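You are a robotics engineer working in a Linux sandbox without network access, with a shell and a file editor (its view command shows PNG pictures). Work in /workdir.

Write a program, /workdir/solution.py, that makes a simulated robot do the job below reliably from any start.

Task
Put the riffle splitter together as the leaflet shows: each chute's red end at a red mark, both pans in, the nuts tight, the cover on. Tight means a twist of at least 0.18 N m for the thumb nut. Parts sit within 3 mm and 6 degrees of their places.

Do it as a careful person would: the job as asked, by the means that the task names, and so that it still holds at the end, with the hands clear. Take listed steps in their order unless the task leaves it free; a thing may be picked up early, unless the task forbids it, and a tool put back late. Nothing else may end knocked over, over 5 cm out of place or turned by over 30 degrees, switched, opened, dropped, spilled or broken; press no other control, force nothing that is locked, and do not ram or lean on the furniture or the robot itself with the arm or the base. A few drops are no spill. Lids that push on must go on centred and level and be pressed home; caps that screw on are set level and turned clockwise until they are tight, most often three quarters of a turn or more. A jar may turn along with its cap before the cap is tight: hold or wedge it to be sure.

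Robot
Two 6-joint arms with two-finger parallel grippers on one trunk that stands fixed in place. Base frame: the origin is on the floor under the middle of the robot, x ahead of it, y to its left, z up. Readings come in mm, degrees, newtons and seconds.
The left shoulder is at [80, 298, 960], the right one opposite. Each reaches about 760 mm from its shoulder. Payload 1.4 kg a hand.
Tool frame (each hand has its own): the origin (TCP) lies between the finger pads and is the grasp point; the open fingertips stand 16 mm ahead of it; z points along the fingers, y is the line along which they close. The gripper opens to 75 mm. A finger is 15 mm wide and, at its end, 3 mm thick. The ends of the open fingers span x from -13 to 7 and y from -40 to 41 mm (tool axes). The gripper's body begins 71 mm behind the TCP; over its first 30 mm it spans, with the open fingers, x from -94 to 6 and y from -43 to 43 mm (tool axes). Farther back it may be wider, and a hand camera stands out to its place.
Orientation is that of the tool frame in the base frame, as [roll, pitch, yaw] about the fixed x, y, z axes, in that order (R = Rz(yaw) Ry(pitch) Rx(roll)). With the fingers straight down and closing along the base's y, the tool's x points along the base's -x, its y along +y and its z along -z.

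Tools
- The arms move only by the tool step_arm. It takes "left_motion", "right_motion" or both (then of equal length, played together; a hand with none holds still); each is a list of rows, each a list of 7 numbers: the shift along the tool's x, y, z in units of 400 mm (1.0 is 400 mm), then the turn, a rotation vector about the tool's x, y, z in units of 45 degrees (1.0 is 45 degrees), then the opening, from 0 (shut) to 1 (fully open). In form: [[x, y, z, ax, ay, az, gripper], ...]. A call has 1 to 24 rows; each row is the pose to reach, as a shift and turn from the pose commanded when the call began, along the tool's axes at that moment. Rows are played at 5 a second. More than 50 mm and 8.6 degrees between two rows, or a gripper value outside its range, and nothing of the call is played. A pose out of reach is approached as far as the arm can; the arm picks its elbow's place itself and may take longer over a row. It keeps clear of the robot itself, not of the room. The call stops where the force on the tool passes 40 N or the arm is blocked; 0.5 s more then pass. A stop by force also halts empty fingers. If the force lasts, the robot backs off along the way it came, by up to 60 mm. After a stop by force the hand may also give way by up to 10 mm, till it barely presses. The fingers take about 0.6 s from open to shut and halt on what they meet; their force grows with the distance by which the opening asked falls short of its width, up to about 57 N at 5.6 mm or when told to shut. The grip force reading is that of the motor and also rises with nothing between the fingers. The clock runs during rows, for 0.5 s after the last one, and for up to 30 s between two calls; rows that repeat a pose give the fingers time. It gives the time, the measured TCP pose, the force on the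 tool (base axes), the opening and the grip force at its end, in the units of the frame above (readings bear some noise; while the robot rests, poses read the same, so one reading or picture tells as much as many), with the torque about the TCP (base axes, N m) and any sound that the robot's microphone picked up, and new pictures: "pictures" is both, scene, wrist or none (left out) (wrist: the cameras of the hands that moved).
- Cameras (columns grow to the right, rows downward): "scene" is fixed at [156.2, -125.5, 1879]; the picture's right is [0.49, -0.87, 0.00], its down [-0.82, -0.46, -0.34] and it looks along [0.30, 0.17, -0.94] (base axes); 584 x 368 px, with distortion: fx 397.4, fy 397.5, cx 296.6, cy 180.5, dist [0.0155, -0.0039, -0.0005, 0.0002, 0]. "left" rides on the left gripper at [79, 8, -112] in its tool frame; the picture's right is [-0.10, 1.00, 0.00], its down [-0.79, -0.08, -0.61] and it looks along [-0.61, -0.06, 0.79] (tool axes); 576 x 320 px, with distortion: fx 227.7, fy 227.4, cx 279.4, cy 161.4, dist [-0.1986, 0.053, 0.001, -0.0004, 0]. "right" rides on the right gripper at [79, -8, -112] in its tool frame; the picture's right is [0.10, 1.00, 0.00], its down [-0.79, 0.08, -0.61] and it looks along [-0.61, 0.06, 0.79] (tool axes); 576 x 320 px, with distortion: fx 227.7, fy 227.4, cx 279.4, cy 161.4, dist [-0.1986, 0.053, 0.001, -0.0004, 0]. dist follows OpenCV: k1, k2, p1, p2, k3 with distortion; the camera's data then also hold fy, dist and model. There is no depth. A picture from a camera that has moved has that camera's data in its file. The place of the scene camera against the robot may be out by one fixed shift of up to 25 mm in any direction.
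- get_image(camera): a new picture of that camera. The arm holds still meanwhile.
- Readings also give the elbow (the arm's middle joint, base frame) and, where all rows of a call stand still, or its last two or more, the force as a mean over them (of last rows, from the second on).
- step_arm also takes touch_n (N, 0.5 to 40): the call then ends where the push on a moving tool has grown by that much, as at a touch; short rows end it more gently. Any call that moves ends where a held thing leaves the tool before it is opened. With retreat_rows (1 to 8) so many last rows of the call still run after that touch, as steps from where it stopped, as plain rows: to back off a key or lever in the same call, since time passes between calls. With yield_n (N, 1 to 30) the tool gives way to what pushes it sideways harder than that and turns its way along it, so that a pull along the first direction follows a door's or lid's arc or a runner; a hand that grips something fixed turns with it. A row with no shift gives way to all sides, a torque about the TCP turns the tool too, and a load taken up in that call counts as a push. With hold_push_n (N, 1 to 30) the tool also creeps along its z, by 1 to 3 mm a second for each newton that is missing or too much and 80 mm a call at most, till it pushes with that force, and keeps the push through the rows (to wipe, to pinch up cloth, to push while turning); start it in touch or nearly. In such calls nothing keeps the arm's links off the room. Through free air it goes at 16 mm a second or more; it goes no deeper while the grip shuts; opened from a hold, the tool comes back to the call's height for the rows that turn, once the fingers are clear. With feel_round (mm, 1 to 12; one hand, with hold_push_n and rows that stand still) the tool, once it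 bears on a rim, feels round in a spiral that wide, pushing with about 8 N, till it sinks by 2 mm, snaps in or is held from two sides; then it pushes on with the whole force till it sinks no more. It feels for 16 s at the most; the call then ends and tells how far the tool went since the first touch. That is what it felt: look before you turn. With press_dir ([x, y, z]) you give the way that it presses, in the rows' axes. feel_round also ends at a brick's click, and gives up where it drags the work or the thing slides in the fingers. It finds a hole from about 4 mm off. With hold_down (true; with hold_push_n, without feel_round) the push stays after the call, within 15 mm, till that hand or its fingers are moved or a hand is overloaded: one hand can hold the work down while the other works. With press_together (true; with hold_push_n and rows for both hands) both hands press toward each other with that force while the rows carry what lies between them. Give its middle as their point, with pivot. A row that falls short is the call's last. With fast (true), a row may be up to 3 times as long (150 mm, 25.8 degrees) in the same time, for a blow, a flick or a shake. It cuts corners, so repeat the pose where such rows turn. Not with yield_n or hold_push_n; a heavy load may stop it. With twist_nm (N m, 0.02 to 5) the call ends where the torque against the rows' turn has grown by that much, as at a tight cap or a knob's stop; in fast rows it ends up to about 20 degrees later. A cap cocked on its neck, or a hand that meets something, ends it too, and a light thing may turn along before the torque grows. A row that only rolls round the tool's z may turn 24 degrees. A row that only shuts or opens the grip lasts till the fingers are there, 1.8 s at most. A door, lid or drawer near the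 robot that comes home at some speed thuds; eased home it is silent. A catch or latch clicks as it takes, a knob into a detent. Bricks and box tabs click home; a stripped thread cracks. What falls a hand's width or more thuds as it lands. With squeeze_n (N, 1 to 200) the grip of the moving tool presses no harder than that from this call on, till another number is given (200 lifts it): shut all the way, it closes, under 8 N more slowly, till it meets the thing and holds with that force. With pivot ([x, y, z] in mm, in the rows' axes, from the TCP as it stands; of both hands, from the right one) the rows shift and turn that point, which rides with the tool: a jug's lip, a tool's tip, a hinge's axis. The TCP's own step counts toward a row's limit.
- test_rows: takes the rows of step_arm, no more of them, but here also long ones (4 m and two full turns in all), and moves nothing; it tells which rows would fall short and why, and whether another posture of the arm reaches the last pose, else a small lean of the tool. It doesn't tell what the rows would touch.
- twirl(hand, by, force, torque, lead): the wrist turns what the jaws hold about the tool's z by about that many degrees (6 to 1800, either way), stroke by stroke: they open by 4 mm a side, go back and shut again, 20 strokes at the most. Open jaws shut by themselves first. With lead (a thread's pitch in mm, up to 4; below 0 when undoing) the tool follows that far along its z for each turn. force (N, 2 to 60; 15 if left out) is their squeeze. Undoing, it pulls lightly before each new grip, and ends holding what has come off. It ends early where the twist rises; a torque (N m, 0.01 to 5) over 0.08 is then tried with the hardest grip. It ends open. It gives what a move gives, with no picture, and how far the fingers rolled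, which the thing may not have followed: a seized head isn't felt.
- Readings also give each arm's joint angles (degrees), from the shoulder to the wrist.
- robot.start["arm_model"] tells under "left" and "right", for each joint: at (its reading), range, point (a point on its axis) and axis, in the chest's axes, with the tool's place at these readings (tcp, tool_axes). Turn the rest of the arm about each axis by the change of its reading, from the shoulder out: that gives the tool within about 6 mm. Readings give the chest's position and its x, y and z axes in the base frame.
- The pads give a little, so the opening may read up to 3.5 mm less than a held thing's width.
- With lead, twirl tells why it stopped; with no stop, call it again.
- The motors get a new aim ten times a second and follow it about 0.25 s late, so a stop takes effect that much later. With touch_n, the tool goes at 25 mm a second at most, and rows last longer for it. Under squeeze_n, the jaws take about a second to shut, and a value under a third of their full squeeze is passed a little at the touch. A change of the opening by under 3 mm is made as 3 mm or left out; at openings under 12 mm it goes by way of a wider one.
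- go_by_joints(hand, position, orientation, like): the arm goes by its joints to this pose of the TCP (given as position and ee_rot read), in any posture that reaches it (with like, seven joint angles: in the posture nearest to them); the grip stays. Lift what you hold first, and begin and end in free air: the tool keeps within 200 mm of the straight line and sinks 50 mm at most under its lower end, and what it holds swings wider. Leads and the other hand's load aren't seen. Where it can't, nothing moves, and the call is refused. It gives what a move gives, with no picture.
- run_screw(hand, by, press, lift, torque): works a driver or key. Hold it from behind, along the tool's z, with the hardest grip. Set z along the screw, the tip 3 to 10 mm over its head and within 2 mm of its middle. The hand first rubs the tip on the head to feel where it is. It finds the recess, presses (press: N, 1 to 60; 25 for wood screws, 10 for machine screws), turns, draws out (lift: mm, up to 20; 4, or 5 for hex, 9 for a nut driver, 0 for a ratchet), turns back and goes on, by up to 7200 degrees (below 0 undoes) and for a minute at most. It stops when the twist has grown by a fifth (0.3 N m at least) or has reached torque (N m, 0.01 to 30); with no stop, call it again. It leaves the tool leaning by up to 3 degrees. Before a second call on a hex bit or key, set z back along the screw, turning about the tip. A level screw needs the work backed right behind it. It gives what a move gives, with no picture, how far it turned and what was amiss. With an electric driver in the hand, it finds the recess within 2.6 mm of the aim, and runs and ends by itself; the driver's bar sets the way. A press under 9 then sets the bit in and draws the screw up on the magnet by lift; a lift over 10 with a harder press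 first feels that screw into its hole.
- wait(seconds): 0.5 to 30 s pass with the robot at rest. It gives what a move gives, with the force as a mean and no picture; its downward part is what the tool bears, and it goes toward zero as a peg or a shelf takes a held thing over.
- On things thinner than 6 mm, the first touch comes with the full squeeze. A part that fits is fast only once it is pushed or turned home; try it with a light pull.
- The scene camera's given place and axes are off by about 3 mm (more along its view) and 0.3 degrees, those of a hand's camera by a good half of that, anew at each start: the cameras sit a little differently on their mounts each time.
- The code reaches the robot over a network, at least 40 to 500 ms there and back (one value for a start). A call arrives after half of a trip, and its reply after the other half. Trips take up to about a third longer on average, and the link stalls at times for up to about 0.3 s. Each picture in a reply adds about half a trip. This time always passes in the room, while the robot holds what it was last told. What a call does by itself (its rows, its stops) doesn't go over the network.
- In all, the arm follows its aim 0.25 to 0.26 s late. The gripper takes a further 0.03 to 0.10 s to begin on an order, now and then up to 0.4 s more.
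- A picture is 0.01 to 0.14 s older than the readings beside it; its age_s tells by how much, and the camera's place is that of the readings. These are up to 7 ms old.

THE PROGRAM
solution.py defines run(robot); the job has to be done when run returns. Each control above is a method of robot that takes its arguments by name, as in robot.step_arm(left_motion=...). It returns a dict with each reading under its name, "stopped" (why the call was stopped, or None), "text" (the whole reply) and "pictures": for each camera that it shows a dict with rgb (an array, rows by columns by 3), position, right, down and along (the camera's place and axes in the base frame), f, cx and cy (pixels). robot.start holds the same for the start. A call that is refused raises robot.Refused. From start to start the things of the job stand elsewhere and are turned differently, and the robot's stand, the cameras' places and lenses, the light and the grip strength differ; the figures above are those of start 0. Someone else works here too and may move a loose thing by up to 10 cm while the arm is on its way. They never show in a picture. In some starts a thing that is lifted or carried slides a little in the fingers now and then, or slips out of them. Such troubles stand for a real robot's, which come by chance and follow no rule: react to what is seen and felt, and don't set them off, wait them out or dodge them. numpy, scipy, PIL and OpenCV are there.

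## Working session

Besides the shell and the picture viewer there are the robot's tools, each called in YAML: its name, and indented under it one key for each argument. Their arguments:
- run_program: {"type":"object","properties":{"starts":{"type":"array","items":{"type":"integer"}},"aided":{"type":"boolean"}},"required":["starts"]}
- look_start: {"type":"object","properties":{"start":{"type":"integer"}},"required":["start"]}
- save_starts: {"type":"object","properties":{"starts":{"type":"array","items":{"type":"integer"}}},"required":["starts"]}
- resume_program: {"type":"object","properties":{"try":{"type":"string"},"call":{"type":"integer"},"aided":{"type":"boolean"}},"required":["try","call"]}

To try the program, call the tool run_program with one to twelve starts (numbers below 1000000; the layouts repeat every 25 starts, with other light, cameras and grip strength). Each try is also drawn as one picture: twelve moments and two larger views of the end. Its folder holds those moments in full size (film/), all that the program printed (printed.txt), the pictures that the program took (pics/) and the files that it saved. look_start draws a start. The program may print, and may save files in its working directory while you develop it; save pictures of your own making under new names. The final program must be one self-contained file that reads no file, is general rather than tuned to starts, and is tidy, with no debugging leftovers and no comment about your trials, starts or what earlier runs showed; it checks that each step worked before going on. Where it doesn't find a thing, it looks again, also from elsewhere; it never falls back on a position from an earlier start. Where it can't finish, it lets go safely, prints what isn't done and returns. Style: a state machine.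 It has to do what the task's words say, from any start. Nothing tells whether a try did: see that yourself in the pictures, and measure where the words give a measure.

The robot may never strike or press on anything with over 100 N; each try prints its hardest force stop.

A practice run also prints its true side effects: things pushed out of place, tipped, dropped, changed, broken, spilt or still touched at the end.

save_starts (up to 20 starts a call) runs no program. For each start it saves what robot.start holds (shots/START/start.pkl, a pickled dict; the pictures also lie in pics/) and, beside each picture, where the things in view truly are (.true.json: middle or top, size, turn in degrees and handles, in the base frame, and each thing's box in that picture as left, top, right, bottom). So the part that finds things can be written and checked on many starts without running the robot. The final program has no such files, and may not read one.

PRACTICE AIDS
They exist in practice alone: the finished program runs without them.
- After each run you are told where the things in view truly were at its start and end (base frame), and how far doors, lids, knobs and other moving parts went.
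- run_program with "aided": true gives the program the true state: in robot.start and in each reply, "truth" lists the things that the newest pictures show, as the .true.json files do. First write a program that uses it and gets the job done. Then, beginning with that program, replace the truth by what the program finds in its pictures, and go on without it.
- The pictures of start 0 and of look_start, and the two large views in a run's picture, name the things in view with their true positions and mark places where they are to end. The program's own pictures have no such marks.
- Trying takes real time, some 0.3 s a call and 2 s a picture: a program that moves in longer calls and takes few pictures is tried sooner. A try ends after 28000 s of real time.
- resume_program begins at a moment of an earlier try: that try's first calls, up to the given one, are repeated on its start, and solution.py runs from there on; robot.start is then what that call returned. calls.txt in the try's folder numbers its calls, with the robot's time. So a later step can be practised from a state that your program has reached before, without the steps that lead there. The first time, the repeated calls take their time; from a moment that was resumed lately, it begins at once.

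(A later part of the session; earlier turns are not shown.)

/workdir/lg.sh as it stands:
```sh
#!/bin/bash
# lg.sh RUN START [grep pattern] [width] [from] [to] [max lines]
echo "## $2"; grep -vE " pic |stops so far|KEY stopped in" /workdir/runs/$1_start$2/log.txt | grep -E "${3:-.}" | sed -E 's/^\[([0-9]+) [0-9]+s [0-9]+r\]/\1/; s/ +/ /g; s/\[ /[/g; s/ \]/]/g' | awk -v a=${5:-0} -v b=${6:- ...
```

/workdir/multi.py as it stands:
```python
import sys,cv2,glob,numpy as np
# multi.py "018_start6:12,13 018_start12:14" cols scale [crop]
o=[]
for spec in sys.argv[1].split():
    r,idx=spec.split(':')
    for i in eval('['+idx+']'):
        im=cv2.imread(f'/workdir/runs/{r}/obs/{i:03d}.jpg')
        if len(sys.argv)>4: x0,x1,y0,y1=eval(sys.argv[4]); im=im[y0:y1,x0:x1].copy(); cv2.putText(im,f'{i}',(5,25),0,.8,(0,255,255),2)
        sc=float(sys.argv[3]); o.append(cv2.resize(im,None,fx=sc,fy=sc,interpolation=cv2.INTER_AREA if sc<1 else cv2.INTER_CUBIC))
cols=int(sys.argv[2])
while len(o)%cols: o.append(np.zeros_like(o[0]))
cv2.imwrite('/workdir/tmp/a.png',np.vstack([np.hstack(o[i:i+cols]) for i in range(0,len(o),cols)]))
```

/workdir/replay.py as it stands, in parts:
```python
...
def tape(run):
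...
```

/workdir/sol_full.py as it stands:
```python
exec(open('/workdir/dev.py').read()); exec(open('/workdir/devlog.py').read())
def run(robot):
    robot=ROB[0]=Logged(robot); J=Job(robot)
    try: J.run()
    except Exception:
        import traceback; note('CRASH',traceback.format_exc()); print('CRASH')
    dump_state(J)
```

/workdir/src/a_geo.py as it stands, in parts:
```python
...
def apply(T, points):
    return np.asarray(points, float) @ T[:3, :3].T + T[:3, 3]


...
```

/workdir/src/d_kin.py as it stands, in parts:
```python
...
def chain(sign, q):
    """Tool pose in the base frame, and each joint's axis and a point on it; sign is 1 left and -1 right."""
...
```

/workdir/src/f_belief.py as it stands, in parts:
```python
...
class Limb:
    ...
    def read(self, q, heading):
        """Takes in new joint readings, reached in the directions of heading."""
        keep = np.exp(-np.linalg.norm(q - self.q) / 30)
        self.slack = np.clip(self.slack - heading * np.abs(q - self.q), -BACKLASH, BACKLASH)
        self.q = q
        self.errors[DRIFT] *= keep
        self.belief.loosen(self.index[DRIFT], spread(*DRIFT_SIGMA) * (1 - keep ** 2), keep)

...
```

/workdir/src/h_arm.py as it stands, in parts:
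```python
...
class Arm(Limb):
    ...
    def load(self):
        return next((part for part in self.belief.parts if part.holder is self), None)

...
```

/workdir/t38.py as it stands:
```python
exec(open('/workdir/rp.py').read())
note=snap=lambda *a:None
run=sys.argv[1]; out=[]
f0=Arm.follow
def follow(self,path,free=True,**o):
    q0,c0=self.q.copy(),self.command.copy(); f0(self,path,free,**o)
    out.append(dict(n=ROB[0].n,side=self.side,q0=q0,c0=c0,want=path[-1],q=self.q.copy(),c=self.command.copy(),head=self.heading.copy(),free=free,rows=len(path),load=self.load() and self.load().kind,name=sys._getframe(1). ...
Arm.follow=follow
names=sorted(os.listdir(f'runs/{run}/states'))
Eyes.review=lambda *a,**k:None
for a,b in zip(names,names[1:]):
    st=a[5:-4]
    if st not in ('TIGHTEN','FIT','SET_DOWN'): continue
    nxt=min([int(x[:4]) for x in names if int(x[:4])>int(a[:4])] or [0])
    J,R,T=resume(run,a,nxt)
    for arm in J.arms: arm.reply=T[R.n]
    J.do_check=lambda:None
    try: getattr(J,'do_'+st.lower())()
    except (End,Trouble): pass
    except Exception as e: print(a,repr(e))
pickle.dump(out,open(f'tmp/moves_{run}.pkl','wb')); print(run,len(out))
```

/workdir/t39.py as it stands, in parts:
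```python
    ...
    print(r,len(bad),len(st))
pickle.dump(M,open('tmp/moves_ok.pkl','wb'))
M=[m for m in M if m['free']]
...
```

resume_program:
  try: "018_start3"
  call: 667

```text
start 3: the program ran to its end; ended at 2053 s after 66 calls; force stops 0; side effects: xr cover is still touched; picture: runs/020_start3/film.png
truly, at the start (base frame, mm): splitter frame middle [503.0, -72.0, 805.0], turned -97.0 degrees; chute middle [376.0, 135.0, 765.0], turned -79.0 degrees; chute middle [370.0, 173.0, 765.0], turned 95.0 degrees; chute middle [399.0, 224.0, 765.0], turned 104.0 degrees; chute middle [381.0, 265.0, 765.0], turned -82.0 degrees; chute middle [404.0, 368.0, 765.0], turned 112.0 degrees; chute middle [457.0, 116.0, 765.0], turned 109.0 degrees; chute middle [477.0, 163.0, 765.0], turned 108.0 degrees; chute middle [479.0, 215.0, 765.0], turned -88.0 degrees; chute middle [453.0, 310.0, 765.0], turned 65.0 degrees; chute middle [496.0, 410.0, 765.0], turned -3.0 degrees; catch pan middle [572.0, 243.0, 761.0], turned -87.0 degrees; catch pan middle [696.0, 269.0, 761.0], turned -101.0 degrees; hopper middle [428.0, -439.0, 763.0], turned -88.0 degrees; dust cover middle [543.0, -370.0, 756.0], turned -90.0 degrees; thumb nut middle [624.0, -267.0, 748.0], turned 179.0 degrees
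truly, at the end (base frame, mm): splitter frame middle [503.0, -72.0, 805.0], turned -97.0 degrees; chute middle [513.0, 8.0, 827.0], turned -97.0 degrees; chute middle [502.0, -81.0, 827.0], turned 83.0 degrees; chute middle [500.0, -99.0, 827.0], turned -97.0 degrees; chute middle [508.0, -27.0, 827.0], turned -97.0 degrees; chute middle [507.0, -46.0, 827.0], turned 83.0 degrees; chute middle [495.0, -135.0, 827.0], turned -97.0 degrees; chute middle [497.0, -117.0, 827.0], turned 83.0 degrees; chute middle [505.0, -64.0, 827.0], turned -97.0 degrees; chute middle [511.0, -10.0, 827.0], turned 82.0 degrees; chute middle [493.0, -152.0, 827.0], turned 83.0 degrees; catch pan middle [565.0, -79.0, 769.0], turned -96.0 degrees; catch pan middle [443.0, -64.0, 769.0], turned -97.0 degrees; hopper middle [503.0, -71.0, 876.0], turned -97.0 degrees; dust cover middle [503.0, -74.0, 913.0], turned -97.0 degrees; thumb nut middle [519.0, 55.0, 865.0], turned 133.0 degrees
```

```bash
cd /workdir; ls runs | tail -4; for d in $(ls -d runs/019* runs/020* 2>/dev/null); do r=$(basename $d); ./lg.sh ${r%%_*} ${r##*start} "touch|->|FEEL|rose|CRASH|STOP" 330 0 9999 40; done
```

```text
018_start6
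019_start0
020_start3
tmp
## 0
6 wiggle 0 0 touch [1.74 128.48 129.]
7 -> [0.26 126.73 120.89] [-0.67 -0.09 0.05]
8 rose [-2.16 0.96 28.75] lag [0.19 -1.54 -0.32 0.1 0.41 0.33]
12 wiggle 2.5 0 touch [2.65 128.37 128.14]
13 -> [3.6 128.54 128.29] [-0.57 -0.9 -0.05]
14 rose [-1.08 -0.12 21.71] lag [0.17 1.12 -0.34 -0.02 0.29 0.36]
17 wiggle 0 2.5 touch [1.24 131.41 128.15]
18 -> [1.71 130.23 128.15] [-0.59 -0.84 0.03]
19 rose [2.61 -0.86 23.57] lag [0.28 1.25 -0.09 0.4 0.41 0.48]
23 wiggle -2.5 0 touch [-2.97 128.73 127.66]
24 -> [-2.34 127.92 127.95] [-0.44 -0.69 -0.14]
25 rose [-3.72 0.15 16.68] lag [0.24 -1.37 -1.49 0.69 0.31 0.4]
30 wiggle 0 -2.5 touch [0.08 125.6 126.01]
31 -> [0.67 125.24 119.52] [-1.49 -0.57 -0.14]
32 rose [-0.05 0.37 19.85] lag [0.32 -1.49 -0.65 0.26 0.48 0.5]
35 feel 0 0 touch [0.75 128.97 128.43]
36 KEY the left tool went since the first touch [0.4, -0.8, 0.2]
36 FEEL None {'left_mean force': '[-1.01, 0.29, 9.48]', 'right_mean force': '[0.57, -0.08, -0.32]', 'the left tool went since the first touch': '[0.4, -0.8, 0.2]'} [0.65 -2.92 -1.73] [5.6, 0.1, 11.2]
36 -> [4.79 128.04 127.45] [-0.12 -4.6 -2.32]
37 rose [-15.29 0.14 6.8] lag [-0.47 -1.77 -3.54 0.11 -0.01 0.1]
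42 feel 2.5 0 touch [6.12 127.47 127.09]
43 KEY the left tool went since the first touch [0.4, -0.6, 0.4]
43 FEEL None {'left_mean force': '[-0.74, -0.1, 9.64]', 'right_mean force': '[0.53, 0.01, -0.13]', 'the left tool went since the first touch': '[0.4, -0.6, 0.4]'} [-0.91 -5.44 -0.44] [6.7, -0.1, 12.2]
43 -> [8.81 126.48 127.36] [1.16 -3.94 0.6]
44 rose [-15.83 -4.55 10.06] lag [-0.68 -2.04 -2.29 -0.93 0.79 -0.05]
49 feel 0 2.5 touch [6.76 135.67 123.86]
50 KEY the left tool went since the first touch [0.2, -0.8, -0.6]
50 FEEL None {'left_mean force': '[-1.98, 0.42, 9.38]', 'right_mean force': '[0.49, -0.1, -0.1]', 'the left tool went since the first touch': '[0.2, -0.8, -0.6]'} [0.71 -1.52 -4.06] [4.0, 0.9, 15.7]
50 -> [7.82 133.29 121.07] [-1.42 0.01 0.37]
51 rose [-0.19 -0.34 0.33] lag [-0.09 0.26 -3.46 3.56 -0.18 -0.06]
56 feel -2.5 0 touch [-6.52 128.46 127.15]
57 KEY the left tool went since the first touch [0.6, -0.8, -0.7]
57 FEEL None {'left_mean force': '[-1.12, -0.27, 9.67]', 'right_mean force': '[0.37, -0.02, -0.1]', 'the left tool went since the first touch': '[0.6, -0.8, -0.7]'} [-0.26 -5.24 -1.34] [4.5, -0.2, 11.9]
57 -> [-3.04 125.71 126.78] [1.43 -2.83 -1.75]
58 rose [-14.35 0.7 8.78] lag [-0.27 -1.7 -3.37 0.07 0.35 -0.12]
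63 feel 0 -2.5 touch [-1.12 126.13 126.66]
64 KEY the left tool went since the first touch [0.0, 0.0, -1.9]
64 FEEL None {'left_mean force': '[-2.3, -0.38, 9.29]', 'right_mean force': '[0.29, -0.05, 0.0]', 'the left tool went since the first touch': '[0.0, 0.0, -1.9]'} [-0.19 -4.22 -10.69] [4.9, 1.3, 14.1]
64 -> [0.53 121.21 117.95] [-7.58 0.01 -0.52]
65 rose [-0.5 -0.38 0.21] lag [-0.35 0.23 -3.44 3.51 -0.92 0.01]
## 3
4 wiggle 0 0 touch [0.28 -0.35 154.1]
5 -> [-0.01 0.72 152.88] [0.47 -0.18 0.35]
6 rose [-0.62 -0.98 25.66] lag [-0.22 -2.17 -1.45 0. -0.11 -0.5]
9 wiggle 3 0 touch [5.27 1.22 159.03]
10 -> [11.01 3.62 159.61] [1.34 -2.59 -0.03]
11 rose [2.36 0.75 23.78] lag [-0.31 0.48 -0.83 -0.41 -0.3 -0.41]
16 wiggle 0 3 touch [-1.7 2.22 152.97]
17 -> [-0.13 1.6 152.74] [0.19 -0.1 0.29]
18 rose [1.17 0.43 21.62] lag [-0.23 -2.1 -1.83 0.6 -0.31 -0.37]
21 wiggle -3 0 touch [-2.13 1.02 158.8]
22 -> [-1.01 1.46 152.85] [0.16 0.61 -0.18]
23 rose [-1.23 -0.4 19.5] lag [-0.25 -1.97 -2.09 0.61 -0.11 -0.46]
28 wiggle 0 -3 touch [3.86 -1.45 159.25]
29 -> [6.25 1.48 158.54] [0.39 -1.24 0.34]
30 rose [0.02 -0.14 20.05] lag [-0.24 -2.27 -0.87 -0.29 -0.33 -0.36]
35 feel 0 0 touch [1.91 0.89 159.71]
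36 KEY the right tool went since the first touch [2.3, 0.2, -3.2]
36 FEEL None {'left_mean force': '[0.06, 0.01, -0.06]', 'right_mean force': '[0.81, 0.42, 7.51]', 'the right tool went since the first touch': '[2.3, 0.2, -3.2]'} [5.71 -0.12 -7.26] [1.0, 3.0, 12.5]
36 -> [14.55 2.67 155.77] [3.8 -10.91 1.43]
37 rose [-4.19 -0.26 2.65] lag [0.43 -2.26 -3.23 2.57 1.99 0.36]
43 feel 3 0 touch [-2.21 -7.51 155.61]
44 KEY the right tool went since the first touch [1.3, 1.9, -1.4]
44 FEEL None {'left_mean force': '[0.01, 0.03, 0.03]', 'right_mean force': '[-2.93, -1.17, 8.43]', 'the right tool went since the first touch': '[1.3, 1.9, -1.4]'} [2.6 0.89 -3.23] [-5.9, 1.1, 11.4]
44 -> [1.25 -5.78 153.47] [-0.18 1.01 0.96]
45 rose [1.2 -0.99 2.97] lag [0.75 -2.55 -3.12 3.13 1.78 0.09]
50 feel 0 3 touch [2.99 11.52 156.69]
51 KEY the right tool went since the first touch [2.2, 2.0, -0.5]
51 FEEL None {'left_mean force': '[0.0, 0.02, -0.13]', 'right_mean force': '[-1.5, -0.12, 8.67]', 'the right tool went since the first touch': '[2.2, 2.0, -0.5]'} [3.78 2.04 -1.18] [0.6, 5.3, 11.9]
51 -> [9.33 16.66 156.45] [3.17 -3.5 -0.24]
52 rose [-5.56 -12.27 1.5] lag [1.22 -1.75 -4.21 1.55 1.17 0.69]
57 feel -3 0 touch [-1.44 1.72 156.94]
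58 KEY the right tool went since the first touch [1.2, 0.4, -4.5]
58 FEEL None {'left_mean force': '[0.05, -0.08, -0.04]', 'right_mean force': '[-0.59, -0.34, 7.91]', 'the right tool went since the first touch': '[1.2, 0.4, -4.5]'} [3.82 -2.56 -9.46] [2.8, 4.6, 10.1]
58 -> [4.73 3.18 149.25] [3.28 -5.67 -0.63]
59 rose [-4.25 -1.7 6.72] lag [0.45 -2.22 -2.32 1.21 1.66 -0.15]
64 feel 0 -3 touch [2.19 -2.58 157.3]
65 KEY the right tool went since the first touch [-0.8, 0.4, -3.6]
65 FEEL None {'left_mean force': '[-0.02, -0.01, -0.04]', 'right_mean force': '[-5.01, -1.85, 8.64]', 'the right tool went since the first touch': '[-0.8, 0.4, -3.6]'} [-0.44 4.09 -6.4] [-13.3, -8.4, 8.4]
65 -> [2.46 -0.61 151.53] [-0.28 0.57 -0.54]
66 rose [0.5 0.16 1.41] lag [0. -2.55 -3.53 3.56 -0.04 -0.02]
```

```bash
cd /workdir && cp sol_full.py solution.py; for s in 0 3 12 19; do ./lg.sh 018 $s "near ear|far in|seat hopper|MOVE hopper" 100; done; ./lg.sh 018 12 "far ear|held" 100 364 405 22
```

```text
## 0
261 MOVE hopper [421. -297. 0.] right to hopper cost 0.4 lean 26 along 0.0
265 MOVE hopper [371. -357. 0.] right to hopper cost 0.7 lean 26 along 0.0
280 near ear [0.6 3.2 -10.8 -0.3 0.9 0.4]
287 near ear [-1.3 -1.1 -2.9 -0.1 1.7 0.]
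294 far in 0 [0.9 -0.9 -8. -1.6 2.6 -0.2]
297 far in 1 [-2.6 -1. -8. -0.2 0.1 1.1]
301 far in 2 [-4.4 -1.6 -8.4 -0.2 0.3 1.1]
313 far in 0 [1.6 -1.1 -8.4 -1.6 0.6 -0.3]
317 far in 2 [5.3 -2. 8.1 1.8 0. -1.]
321 seat hopper [-0. 0.4 -1.3 -0.7 -1.3 0.4] 131 0.3
## 3
327 MOVE hopper [443. -438. 0.] right to hopper cost 0.1 lean 10 along 0.0
337 near ear [0.3 -0.2 1.7 0.1 -0.6 -0.2]
349 far in 0 [2.6 -0.1 -8.5 -1.2 0.9 -0.4]
352 far in 1 [-0.7 -2.7 -9.1 -0.5 -0.4 0.5]
356 far in 2 [-3.2 -2. -8.4 -0.6 -0.1 1.1]
363 far in 0 [-2.9 0.1 -8.4 -1.5 0.8 0.7]
367 far in 2 [-0.1 -2.8 -9.2 -0.7 -0.3 0.5]
371 far in 3.5 [4.4 -0.6 8.4 1.7 0.3 -0.9]
375 seat hopper [-1.4 1.1 -1.6 -0.2 -1.6 -0.2] 120 0.31
## 12
358 MOVE hopper [394. -442. 0.] right to hopper cost 0.2 lean 18 along 0.0
369 near ear [0.7 1. 2.5 -0.1 -0.7 -0.1]
381 far in 0 [-3.1 0.2 -7.2 -1.8 0.8 0.9]
384 far in 1 [-1.6 -1.2 -6.9 -0.3 0.1 0.4]
388 far in 2 [-2.6 -1.7 -6.4 -0.3 0.2 0.7]
397 far in 0 [-2.2 -0.4 -6.7 -1.3 0. 0.6]
401 far in 2 [-0.2 0.3 11.9 1.6 -0. 0.4]
405 seat hopper [0.7 0.8 -4. -0.6 -0.6 0.1] 103 0.18
405 MOVE hopper [497. -51. 109.] left to hopper cost 1.3 lean 26 along 0.0
423 near ear [1.6 0.2 -10.2 0.4 -0.6 -0.2]
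427 near ear [-1.5 0.9 -4. 0.3 -0.4 -0.1]
434 far in 0 [-2.4 -0.8 -7.8 1.6 0.7 -0.3]
437 far in 1 [-2.6 0.9 -8.1 0.5 -0.1 -0.3]
441 far in 2 [-2.6 0.9 -8. 0.1 0.1 -0.2]
453 far in 0 [0.2 0.3 -9.2 2.5 0.8 0.5]
457 far in 2 [-1.4 1.9 -9.2 0.2 0.3 0.1]
461 far in 3.5 [1.9 -0.1 5.4 -1.6 -0.3 0.4]
465 seat hopper [-0.3 -1.4 0.7 0.8 0.1 -0.2] 158 0.73
## 19
573 MOVE hopper [405. -369. 0.] right to hopper cost 0.2 lean 18 along 0.0
575 MOVE hopper [406. -369. 0.] right to hopper cost 1.0 lean 26 along 0.0
585 MOVE hopper [405. -370. 0.] right to hopper cost 1.8 lean 10 along 0.0
587 MOVE hopper [398. -344. 0.] right to hopper cost 1.1 lean 18 along 0.0
602 near ear [18.2 5.9 -7.7 1.5 -4.3 0.2]
609 near ear [0.4 -0.7 -1.9 0.2 -1.7 0.1]
621 far in 0 [-0.2 -0.2 -4.4 -0.4 -0.3 0.1]
625 seat hopper [0.4 0.4 0.9 0.2 1.1 -0.1] 140 0.24
625 MOVE hopper [479. 21. 114.] left to hopper cost 1.8 lean 10 along 0.0
640 near ear [0.8 1. 2.5 0.9 -1.2 -0.3]
643 far in 0 [1.4 3.9 -11.2 3.2 0.3 0.4]
646 far in 1 [-4.9 8.7 -11.7 1.1 3.2 0.5]
650 far in 2 [-5.8 8.6 -10.3 0.8 1.7 -0.1]
657 far in 0 [-6. 0.5 -10.8 1.3 -0.5 -0.7]
661 far in 2 [-1.9 -1.1 9.1 -2.7 -0. 1.2]
665 seat hopper [-0.6 -1.8 0.5 0.9 -1.5 0.1] 123 0.52
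## 12
364 held [-0.7 -0.2 -1.5 -0.4 -0.3 0.1] 169 0.74
366 held [-0.6 -0.2 -1.4 -0.4 -0.4 0.1] 155 0.69
369 held [-0.6 -0.2 -1.3 -0.4 -0.4 0.1] 168 0.66
370 held [-2.1 -0.7 -2.4 -1.1 0.5 0.6] 57 0.51
370 far ear [3.8 1.5 3.6 0.4 -1.6 -0.6]
372 held [-2. -0.8 -2.6 -1.3 0.5 0.5] 56 0.46
372 far ear [2.8 1.3 3.7 0.1 -1.1 -0.3]
374 held [-1.6 -0.8 -2.4 -1.2 0.7 0.1] 55 0.56
374 far ear [1.7 1.2 4.3 0.1 -1.2 0.1]
376 held [-1.7 -0.8 -2.6 -1.3 0.7 0.1] 56 0.55
376 far ear [1.1 1. 4.5 0.1 -1.1 0.3]
378 held [-1.6 -0.9 -2.6 -1.3 0.6 0.1] 58 0.5
378 far ear [0.7 1.1 4. 0. -1. 0.4]
381 held [-1. -0.4 -1.5 -0.7 -0.3 0.1] 69 0.58
384 held [-1.2 -0.4 -1.5 -0.7 -0.3 0.3] 70 0.6
388 held [-1.1 -0.4 -1.6 -0.7 -0.5 0.3] 70 0.57
389 held [-0.9 -0.4 -1.6 -0.7 -0.5 0.2] 70 0.63
389 far ear [-2.9 -1.9 7.9 2.8 0.3 0.8]
391 held [-0.7 -0.9 -2.7 -1.4 -0.5 0.1] 68 0.56
391 far ear [1.8 -1.3 1.7 1. -0.1 -0.2]
393 held [-1.1 -0.9 -2.7 -1.4 -0.4 0.3] 66 0.59
393 far ear [1.9 0. -1.3 0.3 -0.3 -0.3]
```

```bash
cd /workdir && f(){ grep -E "^\[$2 .* pic" runs/018_start$1/log.txt | awk '{print $5}' | tr '\n' ',' ; }; python multi.py "018_start12:$(f 12 405) 018_start3:$(f 3 375)" 2 0.8 "(100,1100,0,640)"; python - <<'E'
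import cv2; print(cv2.imread('/workdir/tmp/a.png').shape)
E
```

```text
(1024, 1600, 3)
```

View /workdir/tmp/a.png

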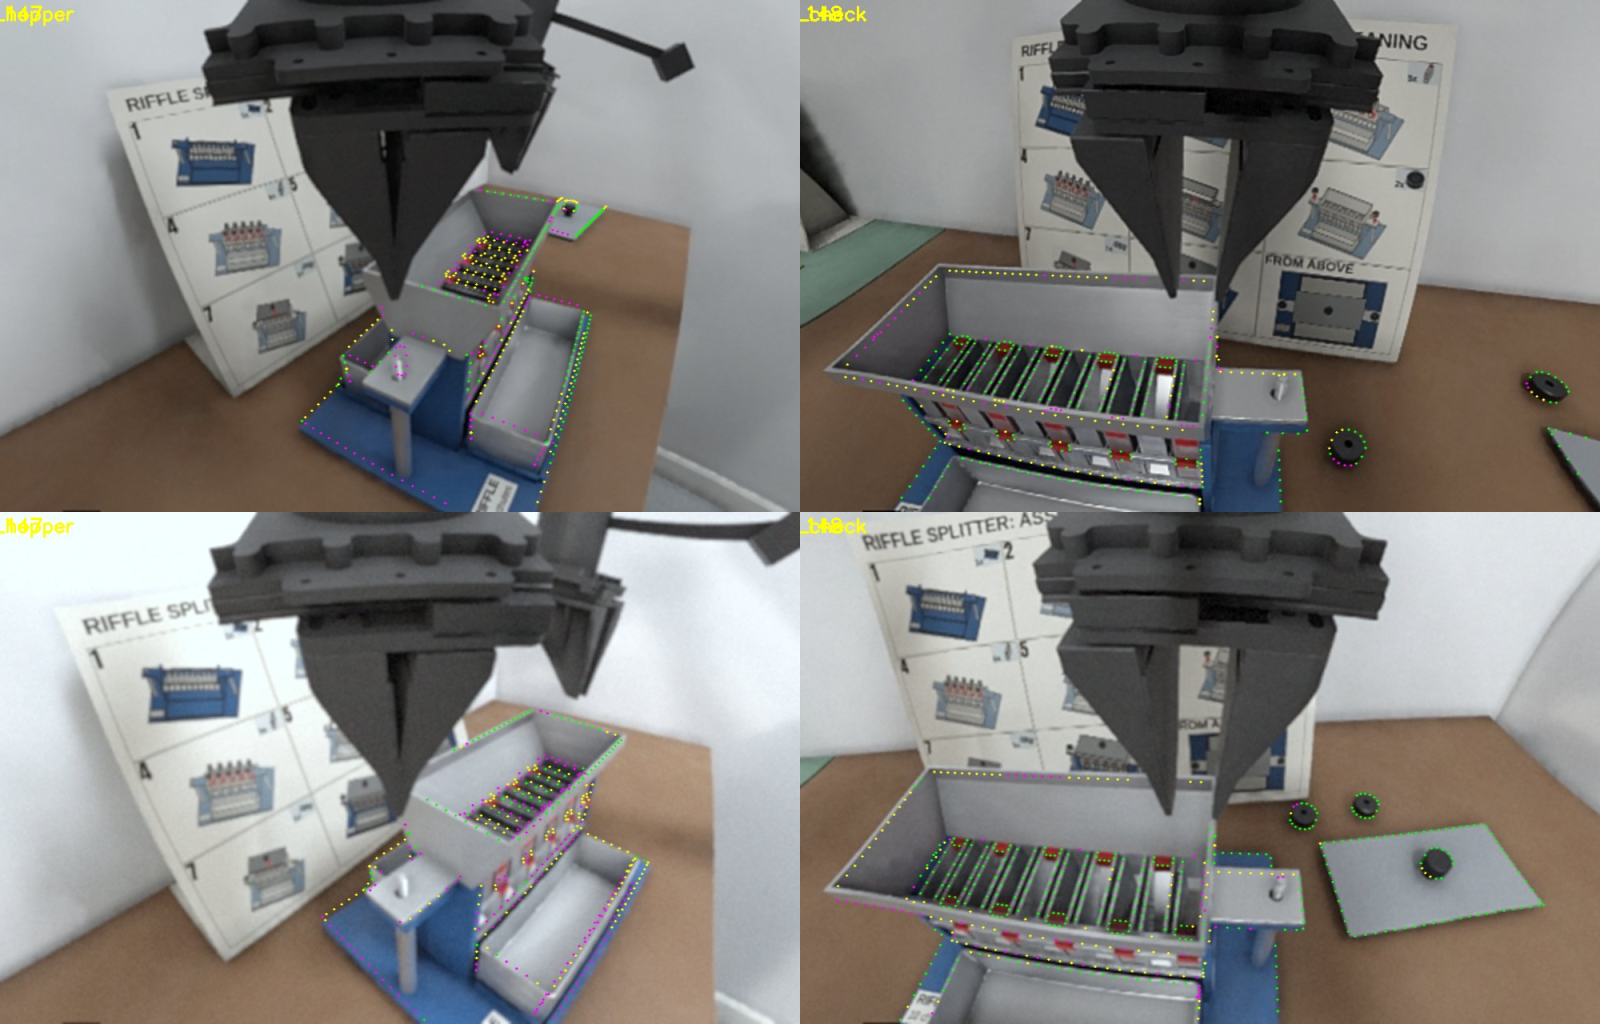

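```bash
cd /workdir && for s in 12 3; do grep -E "^\[(3[3-9][0-9]|40[0-5]) .* pic" runs/018_start$s/log.txt | awk -v s=$s '{n=substr($1,2)+0; if ((s==12&&n>=364)||(s==3&&n>=333&&n<=375)) {f="";h=""; for(i=7;i<=NF;i++){if($i~/^fr/)f=$i; if($i~/^ho/)h=$i}; printf "%s(%s) %s %s | ", n,$5,f,h}}'; echo; done; cat > t35.py <<'E'
exec(open('/workdir/rp.py').read())
T=tape('018_start12')
for n in (365,366,370,378,388,397,401,405): print(n,qof(T[n],'left'),T[n]['left_contact_force'],[ (c,p['age_s']) for c,p in (T[n].get('pictures') or {}).items()])
E
python t35.py
```

```text
364(129) fr:106/0.74 ho:169/0.74 | 365(130) fr:167/0.68 ho:62/0.40 | 366(131) fr:113/0.68 ho:155/0.69 | 369(132) fr:109/0.70 ho:168/0.66 | 370(133) fr:152/0.59 ho:57/0.51 | 372(134) fr:152/0.53 ho:56/0.46 | 374(135) fr:151/0.51 ho:55/0.56 | 376(136) fr:150/0.51 ho:56/0.55 | 378(137) fr:150/0.50 ho:58/0.50 | 381(138) fr:149/0.51 ho:69/0.58 | 384(139) fr:149/0.48 ho:70/0.60 | 388(140) fr:148/0.47 ho:70/0.57 | 389(141) fr:147/0.47 ho:70/0.63 | 391(142) fr:151/0.46 ho:68/0.56 | 393(143) fr:153/0.45 ho:66/0.59 | 395(144) fr:153/0.46 ho:64/0.62 | 397(145) fr:147/0.45 ho:71/0.46 | 401(146) fr:142/0.42 ho:57/0.51 | 405(147) fr:137/0.39 ho:42/0.86 | 405(148) fr:97/0.66 ho:103/0.18 | 
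333(129) fr:119/0.73 ho:131/0.73 | 334(130) fr:150/0.71 ho:89/0.46 | 335(131) fr:117/0.71 ho:144/0.73 | 337(132) fr:108/0.69 ho:131/0.66 | 338(133) fr:135/0.07 ho:84/0.31 | 340(134) fr:141/0.09 ho:93/0.47 | 342(135) fr:141/0.10 ho:90/0.56 | 344(136) fr:140/0.08 ho:94/0.54 | 346(137) fr:138/0.09 ho:97/0.57 | 349(138) fr:132/0.06 ho:98/0.59 | 352(139) fr:134/0.10 ho:103/0.52 | 356(140) fr:136/0.08 ho:100/0.52 | 357(141) fr:137/0.08 ho:101/0.58 | 359(142) fr:133/0.08 ho:96/0.56 | 361(143) fr:137/0.09 ho:100/0.54 | 363(144) fr:136/0.08 ho:98/0.56 | 367(145) fr:134/0.09 ho:103/0.57 | 371(146) fr:135/0.07 ho:93/0.55 | 375(147) fr:133/0.05 ho:74/0.70 | 375(148) fr:60/0.53 ho:120/0.31 | 
365 [ 25.03  24.76  82.09  49.08  81.64 -18.44] [-5.6, 3.9, -2.6] [('left', 0.018)]
366 [ 25.05  24.77  82.05  49.01  81.62 -18.41] [-6.9, 4.1, -2.0] [('right', 0.033)]Traceback (most recent call last):
  File "/workdir/t35.py", line 3, in <module>
    for n in (365,366,370,378,388,397,401,405): print(n,qof(T[n],'left'),T[n]['left_contact_force'],[ (c,p['age_s']) for c,p in (T[n].get('pictures') or {}).items()])
                                                        ~~~^^^^^^^^^^^^^
  File "<string>", line 10, in qof
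  File "<string>", line 8, in tool_of
KeyError: 'left_ee_rot'
```

```bash
cd /workdir && cat > t35.py <<'E'
exec(open('/workdir/rp.py').read())
for run,side,ns in (('018_start3','left',range(334,345)),('018_start12','left',range(365,374))):
    T=tape(run); q0=qof(T[ns[0]],side)
    for n in ns:
        if side+'_position' in T[n]: print(n,round(T[n]['clock']-T[ns[0]]['clock'],1),qof(T[n],side)-q0)
# all idle stretches
out=[]
for r in (0,3,12,19):
  T=[t for t in tape(f'018_start{r}') if 'left_position' in t]
  for side in SIGN:
    Q=np.array([qof(t,side) for t in T]); O=np.array([qof(t,'left' if side=='right' else 'right') for t in T]); c=np.array([t['clock'] for t in T])
    for n in range(1,len(T)-8):
        if np.abs(Q[n]-Q[n-1]).max()>5 and np.abs(Q[n+8]-Q[n]).max()<2 and np.abs(O[n+1]-O[n]).max()>1:
            out.append((np.abs(Q[n+1]-Q[n]),np.abs(Q[n+8]-Q[n+1]),c[n+1]-c[n]))
print(len(out),'first',np.mean([o[0] for o in out],0),np.max([o[0] for o in out],0),'later',np.mean([o[1] for o in out],0),np.max([o[1] for o in out],0),np.mean([o[2] for o in out]))
E
python t35.py
```

```text
334 0.0 [0. 0. 0. 0. 0. 0.]
335 3.2 [ 0.01  0.07 -0.15 -0.02 -0.03  0.02]
336 5.8 [-0.01  0.1  -0.26  0.06 -0.04  0.  ]
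337 9.2 [ 0.    0.18 -0.42  0.14 -0.03  0.01]
339 13.8 [-0.    0.14 -0.33 -0.   -0.07  0.03]
341 17.3 [ 0.    0.18 -0.4   0.02 -0.07  0.03]
343 19.7 [ 0.05  0.23 -0.48  0.05 -0.05  0.07]
365 0.0 [0. 0. 0. 0. 0. 0.]
366 3.3 [ 0.02  0.01 -0.04 -0.07 -0.02  0.03]
367 5.9 [-0.   -0.01 -0.05 -0.13 -0.06  0.03]
368 7.7 [ 0.02  0.03 -0.13 -0.09 -0.06  0.05]
369 11.0 [ 0.04  0.1  -0.25 -0.04 -0.04  0.07]
371 15.1 [ 0.07  0.11 -0.29 -0.11 -0.11  0.02]
373 17.9 [ 0.1   0.18 -0.41 -0.06 -0.09  0.04]
37 first [0.05 0.04 0.09 0.05 0.04 0.07] [0.2  0.21 0.22 0.25 0.14 0.21] later [0.09 0.12 0.24 0.07 0.04 0.06] [0.26 0.25 0.42 0.16 0.1  0.3 ] 4.602702702702688
```

```bash
cd /workdir && sed -i "s/name=sys._getframe(1).f_code.co_name/name=sys._getframe(1).f_code.co_name,com=self.load() and apply(self.load().pose,self.load().shape.middle)/; s/('TIGHTEN','FIT','SET_DOWN')/('TIGHTEN','FIT','SET_DOWN','TAKE')/" t38.py && (echo 018_start0 018_start3 018_start12 018_start19 | xargs -P2 -n1 timeout 280 python t38.py); python t39.py | head -4; cat > t41.py <<'E'
exec(open('/workdir/rp.py').read())
M=[m for m in pickle.load(open('tmp/moves_ok.pkl','rb')) if m['free'] and not(m['run']==19 and m['n']>260)]
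kinds=['chute','pan','hopper','cover']; groups=sorted({(m['run'],m['side']) for m in M})
for j in range(6):
    A,b=[],[]
    for m in M:
        if (m['q'][j]-m['q0'][j])*m['head'][j]<.4 or abs(m['want'][j]-m['q0'][j])<.4: continue
        P,ax,pts=chain(SIGN[m['side']],m['q']); row=np.zeros(4)
        if m['load'] in kinds: row[kinds.index(m['load'])]=ax[j]@np.cross((apply(P,m['com'])-pts[j])/1000,EZ)
        own=ax[j]@np.cross((apply(P,(-30,0,-110))-pts[j])/1000,EZ)
        st=np.linalg.norm((pts[5]-pts[0])[:2])-373
        A.append(np.r_[row,own,m['head'][j],m['head'][j]*st/100,m['head'][j]*abs(own)*10,m['head'][j]*abs(row@[1,2,3,2.5]),[g==(m['run'],m['side']) for g in groups]]); b.append(m['c'][j]-m['q'][j])
    A,b=np.array(A,float),np.array(b); c=np.linalg.solve(A.T@A+1e-4*np.eye(A.shape[1]),A.T@b)
    print(j,len(b),'mass/K',c[:4],'own',c[4].round(1),'play',c[5:9],'rms',(b-A@c).std().round(2),'groups',c[9:].std().round(2))
E
python t41.py
```

```text
018_start3 493
018_start0 561
018_start12 542
018_start19 773
0 1 99
3 1 54
12 1 50
19 30 86
0 424 mass/K [0. 0. 0. 0.] own 0.0 play [ 0.26 -0.01  0.    0.  ] rms 0.15 groups 0.05
1 742 mass/K [0.74 1.39 2.62 1.02] own 1.0 play [0.5  0.1  0.19 0.11] rms 0.27 groups 0.06
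2 707 mass/K [0.11 1.25 1.03 1.13] own 0.2 play [ 0.37 -0.03  0.14  0.32] rms 0.4 groups 0.1
3 857 mass/K [ 4.73 11.81 16.14  9.63] own 1.1 play [ 0.56 -0.01  0.39  0.58] rms 0.35 groups 0.07
4 508 mass/K [ 3.88 11.68 20.6   9.78] own 3.5 play [ 0.58 -0.02  1.21  0.42] rms 0.18 groups 0.05
5 546 mass/K [24.54  7.52 19.29  0.95] own -28.5 play [ 0.65 -0.02  2.44 -1.62] rms 0.21 groups 0.1
```

```bash
cd /workdir && cat > t42.py <<'E'
exec(open('/workdir/rp.py').read())
M=[m for m in pickle.load(open('tmp/moves_ok.pkl','rb')) if m['free'] and not(m['run']==19 and m['n']>260)]
W=dict(chute=.75,pan=2.05,hopper=3.2,cover=1.7,nut=.1); K=np.radians([80,80,80,10,10,10])
for j in (1,2,3,4):
    A,b,I=[],[],[]
    for m in M:
        if (m['q'][j]-m['q0'][j])*m['head'][j]<.4 or abs(m['want'][j]-m['q0'][j])<.4: continue
        P,ax,pts=chain(SIGN[m['side']],m['q']); h=m['head'][j]
        sag=W[m['load']]*ax[j]@np.cross((apply(P,m['com'])-pts[j])/1000,EZ)/K[j] if m['load'] else 0
        own=ax[j]@np.cross((apply(P,(-30,0,-110))-pts[j])/1000,EZ); d=m['q']-m['q0']
        f=dict(one=1,sag=sag,own=own,h=h,hown=h*abs(own),hsag=h*abs(sag),hbend=h/np.sin(np.radians(m['q'][2]-13.8)),bend=1/np.sin(np.radians(m['q'][2]-13.8)),speed=np.clip(d[j]/m['rows'],-3,3),size=h*np.log(abs(d[j])),
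               **{f'h{k}':m['head'][k]*(abs(d[k])>.3) for k in (1,2,3) if k!=j},pitch=P[0,2],z=P[2,3]/100-8.5)
        A.append(list(f.values())); b.append(m['c'][j]-m['q'][j]); I.append((m['run'],m['side'],m['q'][j],h,m['n']))
    A,b=np.array(A,float),np.array(b); c=np.linalg.lstsq(A,b,rcond=None)[0]; r=b-A@c
    print(j,'rms',r.std().round(2),{k:float(round(v,2)) for k,v in zip(f,c)})
    # periodic structure per run and arm
    for key in ((3,'left'),(3,'right'),(12,'left'),(0,'left')):
        s=np.array([i[:2]==key for i in I]); q=np.array([i[2] for i in I])[s]; h=np.array([i[3] for i in I])[s]; out=[]
        for name,mult in (('sag',1),('play',h)):
            ps=np.geomspace(1.5,90,900); amp=[abs(np.mean(r[s]*mult*np.exp(2j*np.pi*q/p)))*2 for p in ps]; out.append((name,round(float(ps[np.argmax(amp)]),1),round(float(max(amp)),2)))
        print('    ',key,s.sum(),r[s].std().round(2),out)
E
python t42.py
```

```text
1 rms 0.27 {'one': 0.09, 'sag': 1.06, 'own': 0.34, 'h': 0.4, 'hown': 2.83, 'hsag': 0.11, 'hbend': -0.12, 'bend': -0.04, 'speed': 0.09, 'size': -0.11, 'h2': 0.03, 'h3': -0.0, 'pitch': -0.17, 'z': 0.01}
     (3, 'left') 101 0.25 [('sag', 1.6, 0.11), ('play', 1.6, 0.11)]
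     (3, 'right') 114 0.3 [('sag', 7.6, 0.12), ('play', 2.7, 0.13)]
     (12, 'left') 111 0.23 [('sag', 1.6, 0.13), ('play', 13.2, 0.1)]
     (0, 'left') 182 0.28 [('sag', 3.5, 0.13), ('play', 65.4, 0.16)]
2 rms 0.41 {'one': -0.06, 'sag': 0.77, 'own': 0.85, 'h': 0.67, 'hown': 1.25, 'hsag': 0.25, 'hbend': -0.19, 'bend': 0.07, 'speed': -0.06, 'size': 0.03, 'h1': -0.06, 'h3': -0.01, 'pitch': 0.21, 'z': 0.03}
     (3, 'left') 85 0.33 [('sag', 9.7, 0.17), ('play', 1.8, 0.15)]
     (3, 'right') 104 0.39 [('sag', 2.8, 0.24), ('play', 23.6, 0.18)]
     (12, 'left') 108 0.33 [('sag', 1.6, 0.15), ('play', 2.5, 0.17)]
     (0, 'left') 189 0.43 [('sag', 55.0, 0.24), ('play', 8.4, 0.21)]
3 rms 0.35 {'one': 0.04, 'sag': 0.95, 'own': -1.75, 'h': 0.6, 'hown': 3.81, 'hsag': 0.06, 'hbend': -0.06, 'bend': -0.04, 'speed': -0.03, 'size': 0.04, 'h1': 0.03, 'h2': -0.06, 'pitch': -0.39, 'z': -0.02}
     (3, 'left') 108 0.3 [('sag', 2.0, 0.18), ('play', 90.0, 0.11)]
     (3, 'right') 129 0.34 [('sag', 2.1, 0.12), ('play', 3.4, 0.13)]
     (12, 'left') 125 0.32 [('sag', 1.8, 0.14), ('play', 11.0, 0.12)]
     (0, 'left') 220 0.39 [('sag', 42.3, 0.19), ('play', 2.5, 0.16)]
4 rms 0.18 {'one': 0.05, 'sag': 1.07, 'own': 1.9, 'h': 0.65, 'hown': 13.12, 'hsag': 0.12, 'hbend': -0.14, 'bend': -0.03, 'speed': 0.1, 'size': -0.04, 'h1': -0.01, 'h2': -0.03, 'h3': 0.02, 'pitch': 0.05, 'z': -0.02}
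     (3, 'left') 88 0.14 [('sag', 2.2, 0.06), ('play', 1.5, 0.07)]
     (3, 'right') 71 0.16 [('sag', 37.2, 0.09), ('play', 12.6, 0.1)]
     (12, 'left') 93 0.19 [('sag', 7.8, 0.13), ('play', 19.3, 0.16)]
     (0, 'left') 128 0.18 [('sag', 1.5, 0.1), ('play', 1.6, 0.11)]
```

```bash
cd /workdir && cat > t43.py <<'E'
exec(open('/workdir/rp.py').read())
M=[m for m in pickle.load(open('tmp/moves_ok.pkl','rb')) if m['free'] and not(m['run']==19 and m['n']>260)]
W=dict(chute=.75,pan=2.05,hopper=3.2,cover=1.7,nut=.1); K=np.radians([80,80,80,10,10,10])
for m in M:
    P,ax,pts=chain(SIGN[m['side']],m['q'])
    m['sag']=W[m['load']]*np.sum(ax*np.cross((apply(P,m['com'])-pts)/1000,EZ),1)/K if m['load'] else np.zeros(6)
    m['own']=np.sum(ax*np.cross((apply(P,(-30,0,-110))-pts)/1000,EZ),1)
    m['ok']=((m['q']-m['q0'])*m['head']>.05)&(np.abs(m['want']-m['q0'])>.03); m['small']=np.abs(m['want']-m['q0']).max()<8
    m['st']=np.linalg.norm((pts[5]-pts[0])[:2])-373
C=[]
for j in range(6):
    S=[m for m in M if m['ok'][j]]; A=np.array([[1,m['own'][j],m['head'][j],m['head'][j]*abs(m['own'][j])] for m in S]); b=np.array([m['c'][j]-m['q'][j]-m['sag'][j]-.1*m['head'][j]*abs(m['sag'][j]) for m in S])
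    C.append(np.linalg.solve(A.T@A+np.diag([0,.3,0,.03]),A.T@b))
C=np.array(C); print(C.T)
def run_(gs,gp,L):
    st={}; E=[[] for _ in range(6)]
    for m in sorted(M,key=lambda m:(m['run'],m['n'])):
        s=st.setdefault((m['run'],m['side']),np.zeros((2,6))); s[0]*=np.exp(-np.linalg.norm(m['q']-m['q0'])/L)
        h=m['head']; pred=m['sag']+C[:,0]+C[:,1]*m['own']+s[0]+h*(C[:,2]+C[:,3]*abs(m['own'])+.1*abs(m['sag'])+s[1])
        miss=m['c']-m['q']-pred
        for j in range(6):
            if m['ok'][j] and m['small']: E[j].append(miss[j])
        use=m['ok']|((miss*h>0)&(np.abs(m['want']-m['q0'])>.03)); miss=np.clip(miss,-.8,.8)*use
        s[0]+=gs*miss; s[1]+=gp*miss*h
    return np.array([np.sqrt(np.mean(np.square(e))) for e in E])
for a in ((0,0,1),(.3,0,40),(.5,0,40),(.7,0,40),(.5,0,10),(.5,0,200),(.4,.03,40),(.4,.1,40),(.4,.2,40)): print(a,run_(*a))
E
python t43.py
```

```text
[[-0.02  0.18 -0.35 -0.02  0.03 -0.03]
 [ 0.    0.84 -0.87  1.07  1.4  -0.1 ]
 [ 0.28  0.17  0.39  0.58  0.59  0.61]
 [ 0.    2.87  1.43  3.32  7.88  0.07]]
(0, 0, 1) [0.12 0.27 0.42 0.38 0.2  0.19]
(0.3, 0, 40) [0.1  0.27 0.41 0.37 0.17 0.18]
(0.5, 0, 40) [0.11 0.28 0.42 0.39 0.18 0.19]
(0.7, 0, 40) [0.11 0.29 0.44 0.41 0.19 0.21]
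(0.5, 0, 10) [0.11 0.26 0.41 0.37 0.18 0.19]
(0.5, 0, 200) [0.11 0.29 0.43 0.4  0.18 0.2 ]
(0.4, 0.03, 40) [0.1  0.27 0.42 0.38 0.16 0.18]
(0.4, 0.1, 40) [0.1  0.27 0.42 0.38 0.16 0.18]
(0.4, 0.2, 40) [0.11 0.28 0.42 0.39 0.17 0.18]
```

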